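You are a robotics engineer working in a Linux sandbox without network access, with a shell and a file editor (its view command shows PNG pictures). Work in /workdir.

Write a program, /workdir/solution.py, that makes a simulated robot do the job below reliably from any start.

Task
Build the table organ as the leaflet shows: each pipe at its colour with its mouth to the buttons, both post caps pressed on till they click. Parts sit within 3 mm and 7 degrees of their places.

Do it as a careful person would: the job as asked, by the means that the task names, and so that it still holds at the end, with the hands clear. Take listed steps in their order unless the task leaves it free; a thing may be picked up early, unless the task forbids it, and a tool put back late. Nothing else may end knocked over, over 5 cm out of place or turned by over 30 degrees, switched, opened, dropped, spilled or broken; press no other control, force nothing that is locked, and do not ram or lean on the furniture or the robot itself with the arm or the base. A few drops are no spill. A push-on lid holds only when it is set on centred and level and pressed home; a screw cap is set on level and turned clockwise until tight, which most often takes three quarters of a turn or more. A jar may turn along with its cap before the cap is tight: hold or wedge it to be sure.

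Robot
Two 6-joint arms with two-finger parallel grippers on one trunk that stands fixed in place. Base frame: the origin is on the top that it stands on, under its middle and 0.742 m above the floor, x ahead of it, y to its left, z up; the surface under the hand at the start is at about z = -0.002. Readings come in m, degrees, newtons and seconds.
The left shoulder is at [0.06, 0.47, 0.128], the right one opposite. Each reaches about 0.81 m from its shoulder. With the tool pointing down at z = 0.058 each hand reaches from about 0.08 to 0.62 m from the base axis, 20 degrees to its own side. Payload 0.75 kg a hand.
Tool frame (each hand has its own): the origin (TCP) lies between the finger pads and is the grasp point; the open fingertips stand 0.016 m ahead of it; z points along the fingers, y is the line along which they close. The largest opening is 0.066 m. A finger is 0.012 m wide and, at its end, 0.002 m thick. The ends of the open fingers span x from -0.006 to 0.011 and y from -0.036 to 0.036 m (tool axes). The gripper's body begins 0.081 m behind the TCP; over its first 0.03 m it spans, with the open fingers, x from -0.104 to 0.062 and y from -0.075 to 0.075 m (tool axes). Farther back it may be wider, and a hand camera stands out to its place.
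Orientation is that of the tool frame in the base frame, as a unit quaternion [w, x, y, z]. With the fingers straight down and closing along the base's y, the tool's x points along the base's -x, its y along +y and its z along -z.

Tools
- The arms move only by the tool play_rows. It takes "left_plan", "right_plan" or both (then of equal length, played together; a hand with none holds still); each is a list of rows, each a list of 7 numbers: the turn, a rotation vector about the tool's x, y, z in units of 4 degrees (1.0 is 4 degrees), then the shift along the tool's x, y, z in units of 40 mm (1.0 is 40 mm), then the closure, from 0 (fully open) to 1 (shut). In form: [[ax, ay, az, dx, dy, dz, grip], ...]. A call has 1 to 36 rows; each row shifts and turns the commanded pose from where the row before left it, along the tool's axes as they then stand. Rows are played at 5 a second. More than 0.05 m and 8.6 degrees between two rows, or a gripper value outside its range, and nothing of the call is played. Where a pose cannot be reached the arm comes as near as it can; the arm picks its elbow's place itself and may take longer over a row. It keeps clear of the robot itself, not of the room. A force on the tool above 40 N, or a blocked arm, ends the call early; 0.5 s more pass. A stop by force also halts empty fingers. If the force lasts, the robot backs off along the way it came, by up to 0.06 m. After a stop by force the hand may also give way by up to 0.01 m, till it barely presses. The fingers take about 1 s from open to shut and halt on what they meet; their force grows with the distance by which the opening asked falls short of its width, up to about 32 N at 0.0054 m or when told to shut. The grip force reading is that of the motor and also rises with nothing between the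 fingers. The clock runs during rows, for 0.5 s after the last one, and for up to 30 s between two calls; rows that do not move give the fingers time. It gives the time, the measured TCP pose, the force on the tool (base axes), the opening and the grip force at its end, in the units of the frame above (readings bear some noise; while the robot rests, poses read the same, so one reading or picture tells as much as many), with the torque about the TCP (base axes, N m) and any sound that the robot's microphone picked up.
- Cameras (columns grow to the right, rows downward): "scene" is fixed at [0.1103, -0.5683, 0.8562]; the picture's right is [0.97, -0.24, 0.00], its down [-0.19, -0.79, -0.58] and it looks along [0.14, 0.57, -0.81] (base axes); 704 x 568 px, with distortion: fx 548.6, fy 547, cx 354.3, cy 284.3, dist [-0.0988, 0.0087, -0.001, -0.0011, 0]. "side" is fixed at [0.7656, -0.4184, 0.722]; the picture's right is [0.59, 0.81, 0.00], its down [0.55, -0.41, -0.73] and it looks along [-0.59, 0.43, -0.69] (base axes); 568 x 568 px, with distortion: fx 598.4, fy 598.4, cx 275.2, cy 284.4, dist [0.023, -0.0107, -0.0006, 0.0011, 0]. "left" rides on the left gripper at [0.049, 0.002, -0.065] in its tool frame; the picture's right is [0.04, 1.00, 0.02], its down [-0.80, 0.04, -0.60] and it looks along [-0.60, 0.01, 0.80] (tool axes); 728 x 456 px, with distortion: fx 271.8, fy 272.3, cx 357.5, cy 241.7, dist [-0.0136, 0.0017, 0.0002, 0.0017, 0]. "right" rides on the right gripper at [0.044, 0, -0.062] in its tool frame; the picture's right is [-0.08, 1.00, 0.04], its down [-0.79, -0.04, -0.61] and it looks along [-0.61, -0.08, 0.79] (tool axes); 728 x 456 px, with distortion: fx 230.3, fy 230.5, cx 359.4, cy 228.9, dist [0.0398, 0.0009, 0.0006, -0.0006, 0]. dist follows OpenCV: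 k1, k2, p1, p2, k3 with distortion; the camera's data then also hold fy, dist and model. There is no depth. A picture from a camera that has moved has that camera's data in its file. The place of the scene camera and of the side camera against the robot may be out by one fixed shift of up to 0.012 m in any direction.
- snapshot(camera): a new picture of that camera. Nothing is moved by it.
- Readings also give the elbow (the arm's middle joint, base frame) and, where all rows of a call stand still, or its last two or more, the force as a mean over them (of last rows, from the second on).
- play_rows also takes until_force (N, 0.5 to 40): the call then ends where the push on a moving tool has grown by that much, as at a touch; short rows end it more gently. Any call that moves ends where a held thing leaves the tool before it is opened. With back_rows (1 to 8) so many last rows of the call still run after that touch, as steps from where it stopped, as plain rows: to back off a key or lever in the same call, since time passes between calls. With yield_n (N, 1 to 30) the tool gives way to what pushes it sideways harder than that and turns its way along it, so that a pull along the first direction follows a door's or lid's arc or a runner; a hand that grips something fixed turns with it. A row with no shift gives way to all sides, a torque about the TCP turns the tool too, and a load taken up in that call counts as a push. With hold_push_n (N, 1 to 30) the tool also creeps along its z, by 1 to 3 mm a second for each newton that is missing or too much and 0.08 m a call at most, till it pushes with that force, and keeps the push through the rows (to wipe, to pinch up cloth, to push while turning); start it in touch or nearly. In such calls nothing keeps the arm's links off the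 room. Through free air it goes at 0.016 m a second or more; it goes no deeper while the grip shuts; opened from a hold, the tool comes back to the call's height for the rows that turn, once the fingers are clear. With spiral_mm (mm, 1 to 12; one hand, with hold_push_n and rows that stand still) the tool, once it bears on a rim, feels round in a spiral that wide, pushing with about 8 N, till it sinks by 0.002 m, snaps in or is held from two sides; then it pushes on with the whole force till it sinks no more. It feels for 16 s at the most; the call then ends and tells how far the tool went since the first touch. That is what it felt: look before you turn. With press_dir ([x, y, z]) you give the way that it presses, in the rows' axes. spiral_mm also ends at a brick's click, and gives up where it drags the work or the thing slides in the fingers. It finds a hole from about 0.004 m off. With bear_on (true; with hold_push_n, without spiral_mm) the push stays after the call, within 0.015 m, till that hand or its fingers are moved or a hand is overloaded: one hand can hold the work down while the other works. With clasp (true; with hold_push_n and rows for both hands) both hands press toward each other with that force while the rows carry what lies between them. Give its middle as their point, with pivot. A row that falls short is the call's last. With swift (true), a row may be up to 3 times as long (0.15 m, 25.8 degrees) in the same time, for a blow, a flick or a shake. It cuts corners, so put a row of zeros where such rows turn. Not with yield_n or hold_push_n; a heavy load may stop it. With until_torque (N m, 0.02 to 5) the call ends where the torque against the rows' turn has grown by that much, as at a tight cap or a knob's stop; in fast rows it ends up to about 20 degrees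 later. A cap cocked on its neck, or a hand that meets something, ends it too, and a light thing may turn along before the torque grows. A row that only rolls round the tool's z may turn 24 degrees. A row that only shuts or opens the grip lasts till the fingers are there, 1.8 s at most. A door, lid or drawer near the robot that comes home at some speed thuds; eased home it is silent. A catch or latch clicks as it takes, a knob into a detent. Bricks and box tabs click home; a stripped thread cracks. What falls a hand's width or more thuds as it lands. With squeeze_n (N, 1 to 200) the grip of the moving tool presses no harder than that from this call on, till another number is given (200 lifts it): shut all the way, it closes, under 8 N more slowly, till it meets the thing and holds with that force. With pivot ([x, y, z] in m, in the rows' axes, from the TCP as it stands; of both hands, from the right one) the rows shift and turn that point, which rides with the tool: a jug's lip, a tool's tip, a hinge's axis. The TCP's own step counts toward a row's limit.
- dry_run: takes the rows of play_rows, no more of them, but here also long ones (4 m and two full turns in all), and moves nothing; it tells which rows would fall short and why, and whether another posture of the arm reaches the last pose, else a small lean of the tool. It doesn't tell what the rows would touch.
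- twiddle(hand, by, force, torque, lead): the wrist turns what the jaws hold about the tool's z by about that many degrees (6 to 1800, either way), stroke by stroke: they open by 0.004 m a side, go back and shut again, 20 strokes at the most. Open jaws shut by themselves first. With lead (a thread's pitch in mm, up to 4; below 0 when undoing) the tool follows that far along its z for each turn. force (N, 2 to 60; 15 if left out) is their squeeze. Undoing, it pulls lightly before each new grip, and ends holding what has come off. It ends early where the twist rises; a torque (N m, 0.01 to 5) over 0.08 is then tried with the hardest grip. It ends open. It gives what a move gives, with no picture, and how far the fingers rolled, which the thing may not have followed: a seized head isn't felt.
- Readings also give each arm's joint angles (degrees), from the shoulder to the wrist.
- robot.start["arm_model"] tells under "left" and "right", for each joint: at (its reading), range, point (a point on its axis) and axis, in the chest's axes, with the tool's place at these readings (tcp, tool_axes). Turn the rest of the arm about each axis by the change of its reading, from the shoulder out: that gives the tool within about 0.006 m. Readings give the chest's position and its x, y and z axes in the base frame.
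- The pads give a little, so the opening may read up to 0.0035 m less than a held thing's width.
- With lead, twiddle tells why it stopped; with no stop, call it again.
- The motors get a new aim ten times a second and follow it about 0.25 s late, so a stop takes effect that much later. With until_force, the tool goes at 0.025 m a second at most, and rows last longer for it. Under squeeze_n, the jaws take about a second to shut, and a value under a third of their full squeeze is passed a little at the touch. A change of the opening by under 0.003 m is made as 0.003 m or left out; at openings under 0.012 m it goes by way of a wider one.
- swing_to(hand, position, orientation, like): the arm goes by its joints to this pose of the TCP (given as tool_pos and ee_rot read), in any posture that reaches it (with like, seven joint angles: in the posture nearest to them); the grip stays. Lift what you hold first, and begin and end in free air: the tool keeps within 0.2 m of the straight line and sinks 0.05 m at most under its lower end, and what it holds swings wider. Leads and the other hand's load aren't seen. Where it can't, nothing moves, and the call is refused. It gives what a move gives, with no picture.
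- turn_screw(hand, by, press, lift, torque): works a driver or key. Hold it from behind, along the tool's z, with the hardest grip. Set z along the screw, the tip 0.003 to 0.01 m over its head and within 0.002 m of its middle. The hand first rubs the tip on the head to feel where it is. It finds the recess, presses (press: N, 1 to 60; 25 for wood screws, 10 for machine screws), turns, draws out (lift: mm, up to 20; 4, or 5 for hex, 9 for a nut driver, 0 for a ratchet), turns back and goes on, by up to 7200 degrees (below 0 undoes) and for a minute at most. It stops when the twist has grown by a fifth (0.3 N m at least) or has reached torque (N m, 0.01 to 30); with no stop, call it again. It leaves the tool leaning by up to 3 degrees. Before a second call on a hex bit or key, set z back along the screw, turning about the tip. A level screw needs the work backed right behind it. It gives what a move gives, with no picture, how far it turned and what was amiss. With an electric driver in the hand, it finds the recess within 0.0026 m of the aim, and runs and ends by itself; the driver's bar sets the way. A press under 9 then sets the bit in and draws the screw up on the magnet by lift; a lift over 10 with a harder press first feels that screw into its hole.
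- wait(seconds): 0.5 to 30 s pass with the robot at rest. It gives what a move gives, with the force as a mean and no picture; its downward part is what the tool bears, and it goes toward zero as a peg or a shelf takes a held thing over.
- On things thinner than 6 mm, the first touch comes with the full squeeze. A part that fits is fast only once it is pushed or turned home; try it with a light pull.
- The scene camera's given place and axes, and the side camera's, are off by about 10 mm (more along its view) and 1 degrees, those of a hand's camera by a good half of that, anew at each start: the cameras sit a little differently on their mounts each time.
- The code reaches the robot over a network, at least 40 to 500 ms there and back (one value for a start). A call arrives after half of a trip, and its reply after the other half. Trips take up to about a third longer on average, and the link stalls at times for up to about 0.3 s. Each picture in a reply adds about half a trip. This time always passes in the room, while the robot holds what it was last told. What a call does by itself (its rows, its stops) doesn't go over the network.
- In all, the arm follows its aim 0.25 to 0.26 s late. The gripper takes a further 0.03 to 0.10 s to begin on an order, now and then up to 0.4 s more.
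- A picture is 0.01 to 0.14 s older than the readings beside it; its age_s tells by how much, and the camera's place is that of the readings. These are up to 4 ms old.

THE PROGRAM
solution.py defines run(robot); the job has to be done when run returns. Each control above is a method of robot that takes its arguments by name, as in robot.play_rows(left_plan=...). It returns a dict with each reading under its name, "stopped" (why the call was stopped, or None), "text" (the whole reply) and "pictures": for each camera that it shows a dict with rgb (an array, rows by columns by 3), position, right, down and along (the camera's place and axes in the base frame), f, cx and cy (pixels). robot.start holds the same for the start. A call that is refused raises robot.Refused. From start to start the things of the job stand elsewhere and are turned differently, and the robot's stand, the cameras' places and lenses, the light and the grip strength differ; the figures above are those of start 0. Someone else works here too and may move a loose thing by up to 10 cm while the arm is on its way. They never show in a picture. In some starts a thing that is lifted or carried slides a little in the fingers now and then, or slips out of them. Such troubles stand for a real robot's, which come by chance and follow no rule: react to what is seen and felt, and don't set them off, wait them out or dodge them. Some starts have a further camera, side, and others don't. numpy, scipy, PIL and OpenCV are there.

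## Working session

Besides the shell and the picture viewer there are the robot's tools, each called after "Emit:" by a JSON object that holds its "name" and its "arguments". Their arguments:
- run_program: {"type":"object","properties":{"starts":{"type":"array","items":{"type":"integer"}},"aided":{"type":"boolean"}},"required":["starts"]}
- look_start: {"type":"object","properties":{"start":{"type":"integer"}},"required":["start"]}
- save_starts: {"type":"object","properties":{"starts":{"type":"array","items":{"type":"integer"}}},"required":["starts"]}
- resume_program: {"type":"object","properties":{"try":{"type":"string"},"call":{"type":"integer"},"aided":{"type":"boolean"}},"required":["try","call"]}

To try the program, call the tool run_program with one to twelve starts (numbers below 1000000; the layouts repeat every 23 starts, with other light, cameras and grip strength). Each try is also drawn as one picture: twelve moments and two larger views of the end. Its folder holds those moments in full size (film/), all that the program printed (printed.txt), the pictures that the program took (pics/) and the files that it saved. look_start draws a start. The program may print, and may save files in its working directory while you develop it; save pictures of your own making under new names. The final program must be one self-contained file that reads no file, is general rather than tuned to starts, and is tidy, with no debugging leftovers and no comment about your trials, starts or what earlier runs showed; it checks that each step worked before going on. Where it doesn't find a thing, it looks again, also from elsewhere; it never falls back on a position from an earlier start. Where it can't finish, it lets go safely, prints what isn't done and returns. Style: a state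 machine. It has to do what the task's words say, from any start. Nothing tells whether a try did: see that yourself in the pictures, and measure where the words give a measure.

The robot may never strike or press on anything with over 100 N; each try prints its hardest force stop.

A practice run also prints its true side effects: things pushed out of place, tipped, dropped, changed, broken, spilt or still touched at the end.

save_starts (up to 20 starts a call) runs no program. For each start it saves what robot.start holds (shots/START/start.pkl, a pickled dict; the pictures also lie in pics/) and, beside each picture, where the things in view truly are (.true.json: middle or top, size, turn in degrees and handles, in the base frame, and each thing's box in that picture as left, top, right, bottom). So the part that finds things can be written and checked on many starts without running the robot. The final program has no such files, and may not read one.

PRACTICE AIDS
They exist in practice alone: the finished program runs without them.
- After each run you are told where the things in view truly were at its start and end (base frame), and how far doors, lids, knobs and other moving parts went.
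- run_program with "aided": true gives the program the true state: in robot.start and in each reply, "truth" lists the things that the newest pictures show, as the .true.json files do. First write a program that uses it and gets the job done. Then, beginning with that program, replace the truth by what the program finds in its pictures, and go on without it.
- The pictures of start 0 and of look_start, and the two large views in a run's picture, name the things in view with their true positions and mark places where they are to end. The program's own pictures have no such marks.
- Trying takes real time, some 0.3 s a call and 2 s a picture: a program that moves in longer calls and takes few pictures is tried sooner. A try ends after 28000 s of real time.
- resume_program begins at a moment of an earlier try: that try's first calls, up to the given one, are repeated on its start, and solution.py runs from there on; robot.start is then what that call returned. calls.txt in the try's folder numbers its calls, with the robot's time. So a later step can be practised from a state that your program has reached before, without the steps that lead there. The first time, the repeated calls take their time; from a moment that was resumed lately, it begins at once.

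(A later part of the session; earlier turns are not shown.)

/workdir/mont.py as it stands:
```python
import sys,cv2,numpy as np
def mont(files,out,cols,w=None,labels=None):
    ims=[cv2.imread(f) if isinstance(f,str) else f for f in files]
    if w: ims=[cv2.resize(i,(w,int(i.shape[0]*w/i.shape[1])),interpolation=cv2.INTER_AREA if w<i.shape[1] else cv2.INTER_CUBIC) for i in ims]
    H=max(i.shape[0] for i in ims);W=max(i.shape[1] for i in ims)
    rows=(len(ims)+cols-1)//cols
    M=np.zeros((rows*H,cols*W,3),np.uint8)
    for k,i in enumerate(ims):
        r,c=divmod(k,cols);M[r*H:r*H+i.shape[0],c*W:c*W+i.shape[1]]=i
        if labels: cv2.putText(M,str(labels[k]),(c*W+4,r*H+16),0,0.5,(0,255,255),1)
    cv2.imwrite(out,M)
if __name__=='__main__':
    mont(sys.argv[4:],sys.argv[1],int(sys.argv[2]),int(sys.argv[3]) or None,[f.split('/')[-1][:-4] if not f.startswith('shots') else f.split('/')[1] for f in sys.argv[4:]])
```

```bash
cd /workdir && sed -n 1,40p solution.py && grep -n "print(" solution.py | head -60
```

```text
"""Builds the table organ in the leaflet's order: rack, post caps, pipes, buttons.

The arms first calibrate themselves on the holes of the wind chest. Each part is then
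found by the hand cameras, picked up, handed over where that is needed, measured in the
fingers, set in its seat and checked. Lengths are in mm, angles in radians.
"""
import heapq
import itertools
from contextlib import suppress
from functools import cached_property, lru_cache

import cv2
import numpy as np
from numpy.linalg import inv as inverse
from scipy.optimize import least_squares, linear_sum_assignment
from scipy.spatial import ConvexHull

DEG = np.pi / 180
X, Y, Z = np.eye(3)


class Setback(Exception):
    """A step did not work out."""


class NoWay(Setback):
    """No motion was found for a step, so nothing has moved."""


# ---------------------------------------------------------------- poses and solids

def norm(v):
    return np.sqrt(np.square(v).sum(-1))


def unit(v):
    return v / np.maximum(norm(v), 1e-9)[..., None]


def heading(azimuth, elevation=0.0):
2229:                print("Setback:", setback)
2478:        print("Not done: " + ", ".join(undone) if undone else "The organ is built.")
```

```bash
cd /workdir && python3 dev/ends2.py 040 11 2>&1 | tail -30; for d in runs/040_*; do echo "== $d"; cat $d/printed.txt | tail -6; done; sed -n 1,40p dev/ends2.py; ls runs/040_start161
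```

```text
== runs/040_start145
The organ is built.
== runs/040_start146
Setback: the brass cap was not seen in its place
The organ is built.
== runs/040_start147
The organ is built.
== runs/040_start148
The organ is built.
== runs/040_start149
Setback: the right arm was stopped: stopped in row 7 (right hand): the held thing left the tool; the commanded pose is now the measured one
The organ is built.
== runs/040_start150
Setback: the yellow pipe was not seen in its place
The organ is built.
== runs/040_start151
The organ is built.
== runs/040_start153
The organ is built.
== runs/040_start154
The organ is built.
== runs/040_start155
The organ is built.
== runs/040_start156
The organ is built.
== runs/040_start161
The organ is built.
# ends2.py RUNPREFIX : the last scene frame of each try, cropped round the organ
import sys,glob,cv2,numpy as np; sys.path.insert(0,'/workdir')
from mont import mont
ims=[];lab=[]
for d in sorted(glob.glob(f'/workdir/runs/{sys.argv[1]}_*')):
    I=cv2.imread(sorted(glob.glob(f'{d}/film/*'))[int(sys.argv[2])]); H=cv2.cvtColor(I,cv2.COLOR_BGR2HSV)
    m=cv2.GaussianBlur(np.float32((H[...,0]>4)&(H[...,0]<16)&(H[...,1]>165)),(0,0),25); m[:170]=0; m[:,:260]=0; m[:,520:]=0; m[430:]=0
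    y,x=np.unravel_index(m.argmax(),m.shape); y=max(y,160); x=max(x,130)
    ims.append((255*(I[y-160:y+80,x-120:x+120]/255.)**.75).astype(np.uint8)); lab.append(d.split('start')[-1])
mont(ims,'/workdir/tmp/m.png',4,440,lab)
calls.txt
film
film.png
pics
printed.txt
solution.py
```

View /workdir/tmp/m.png

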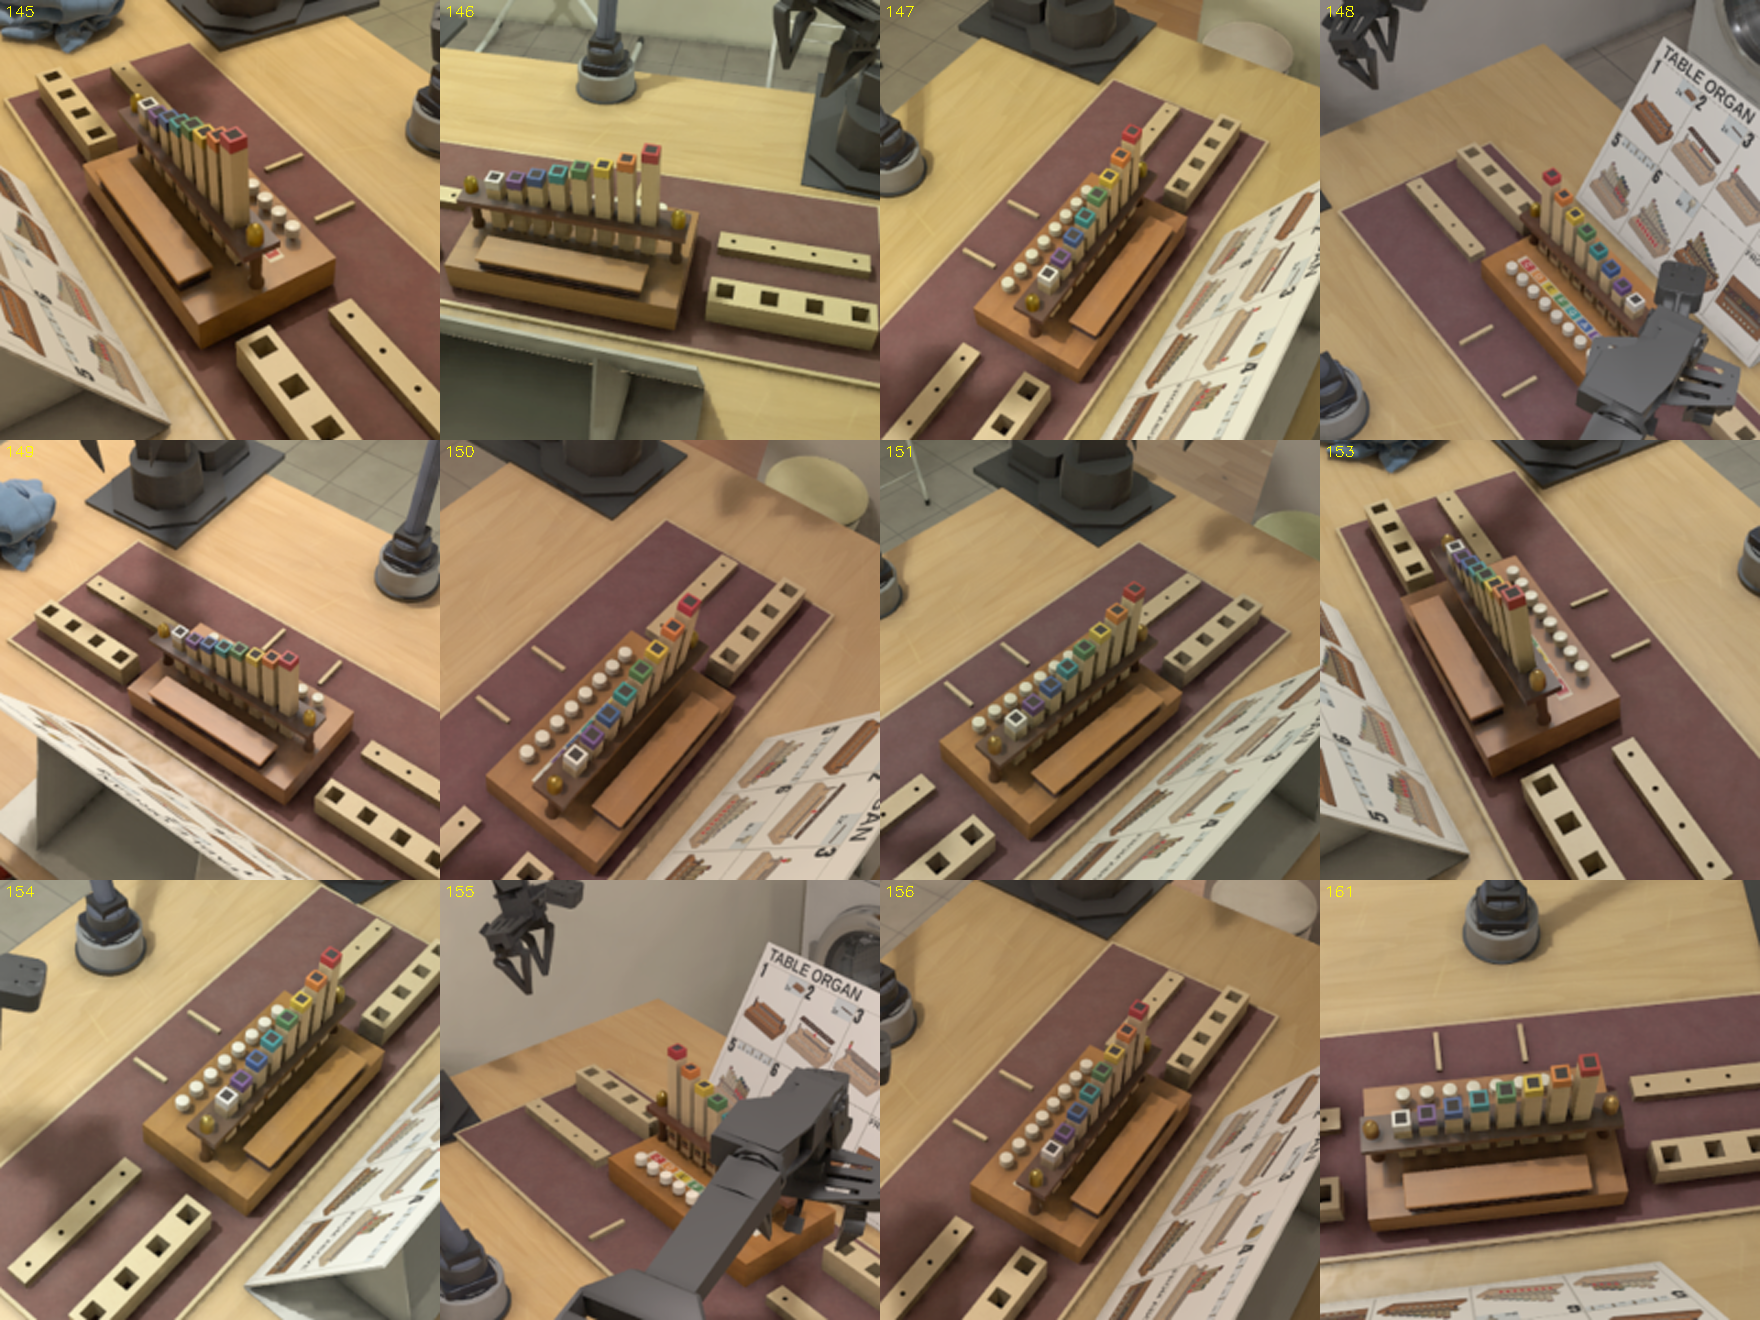

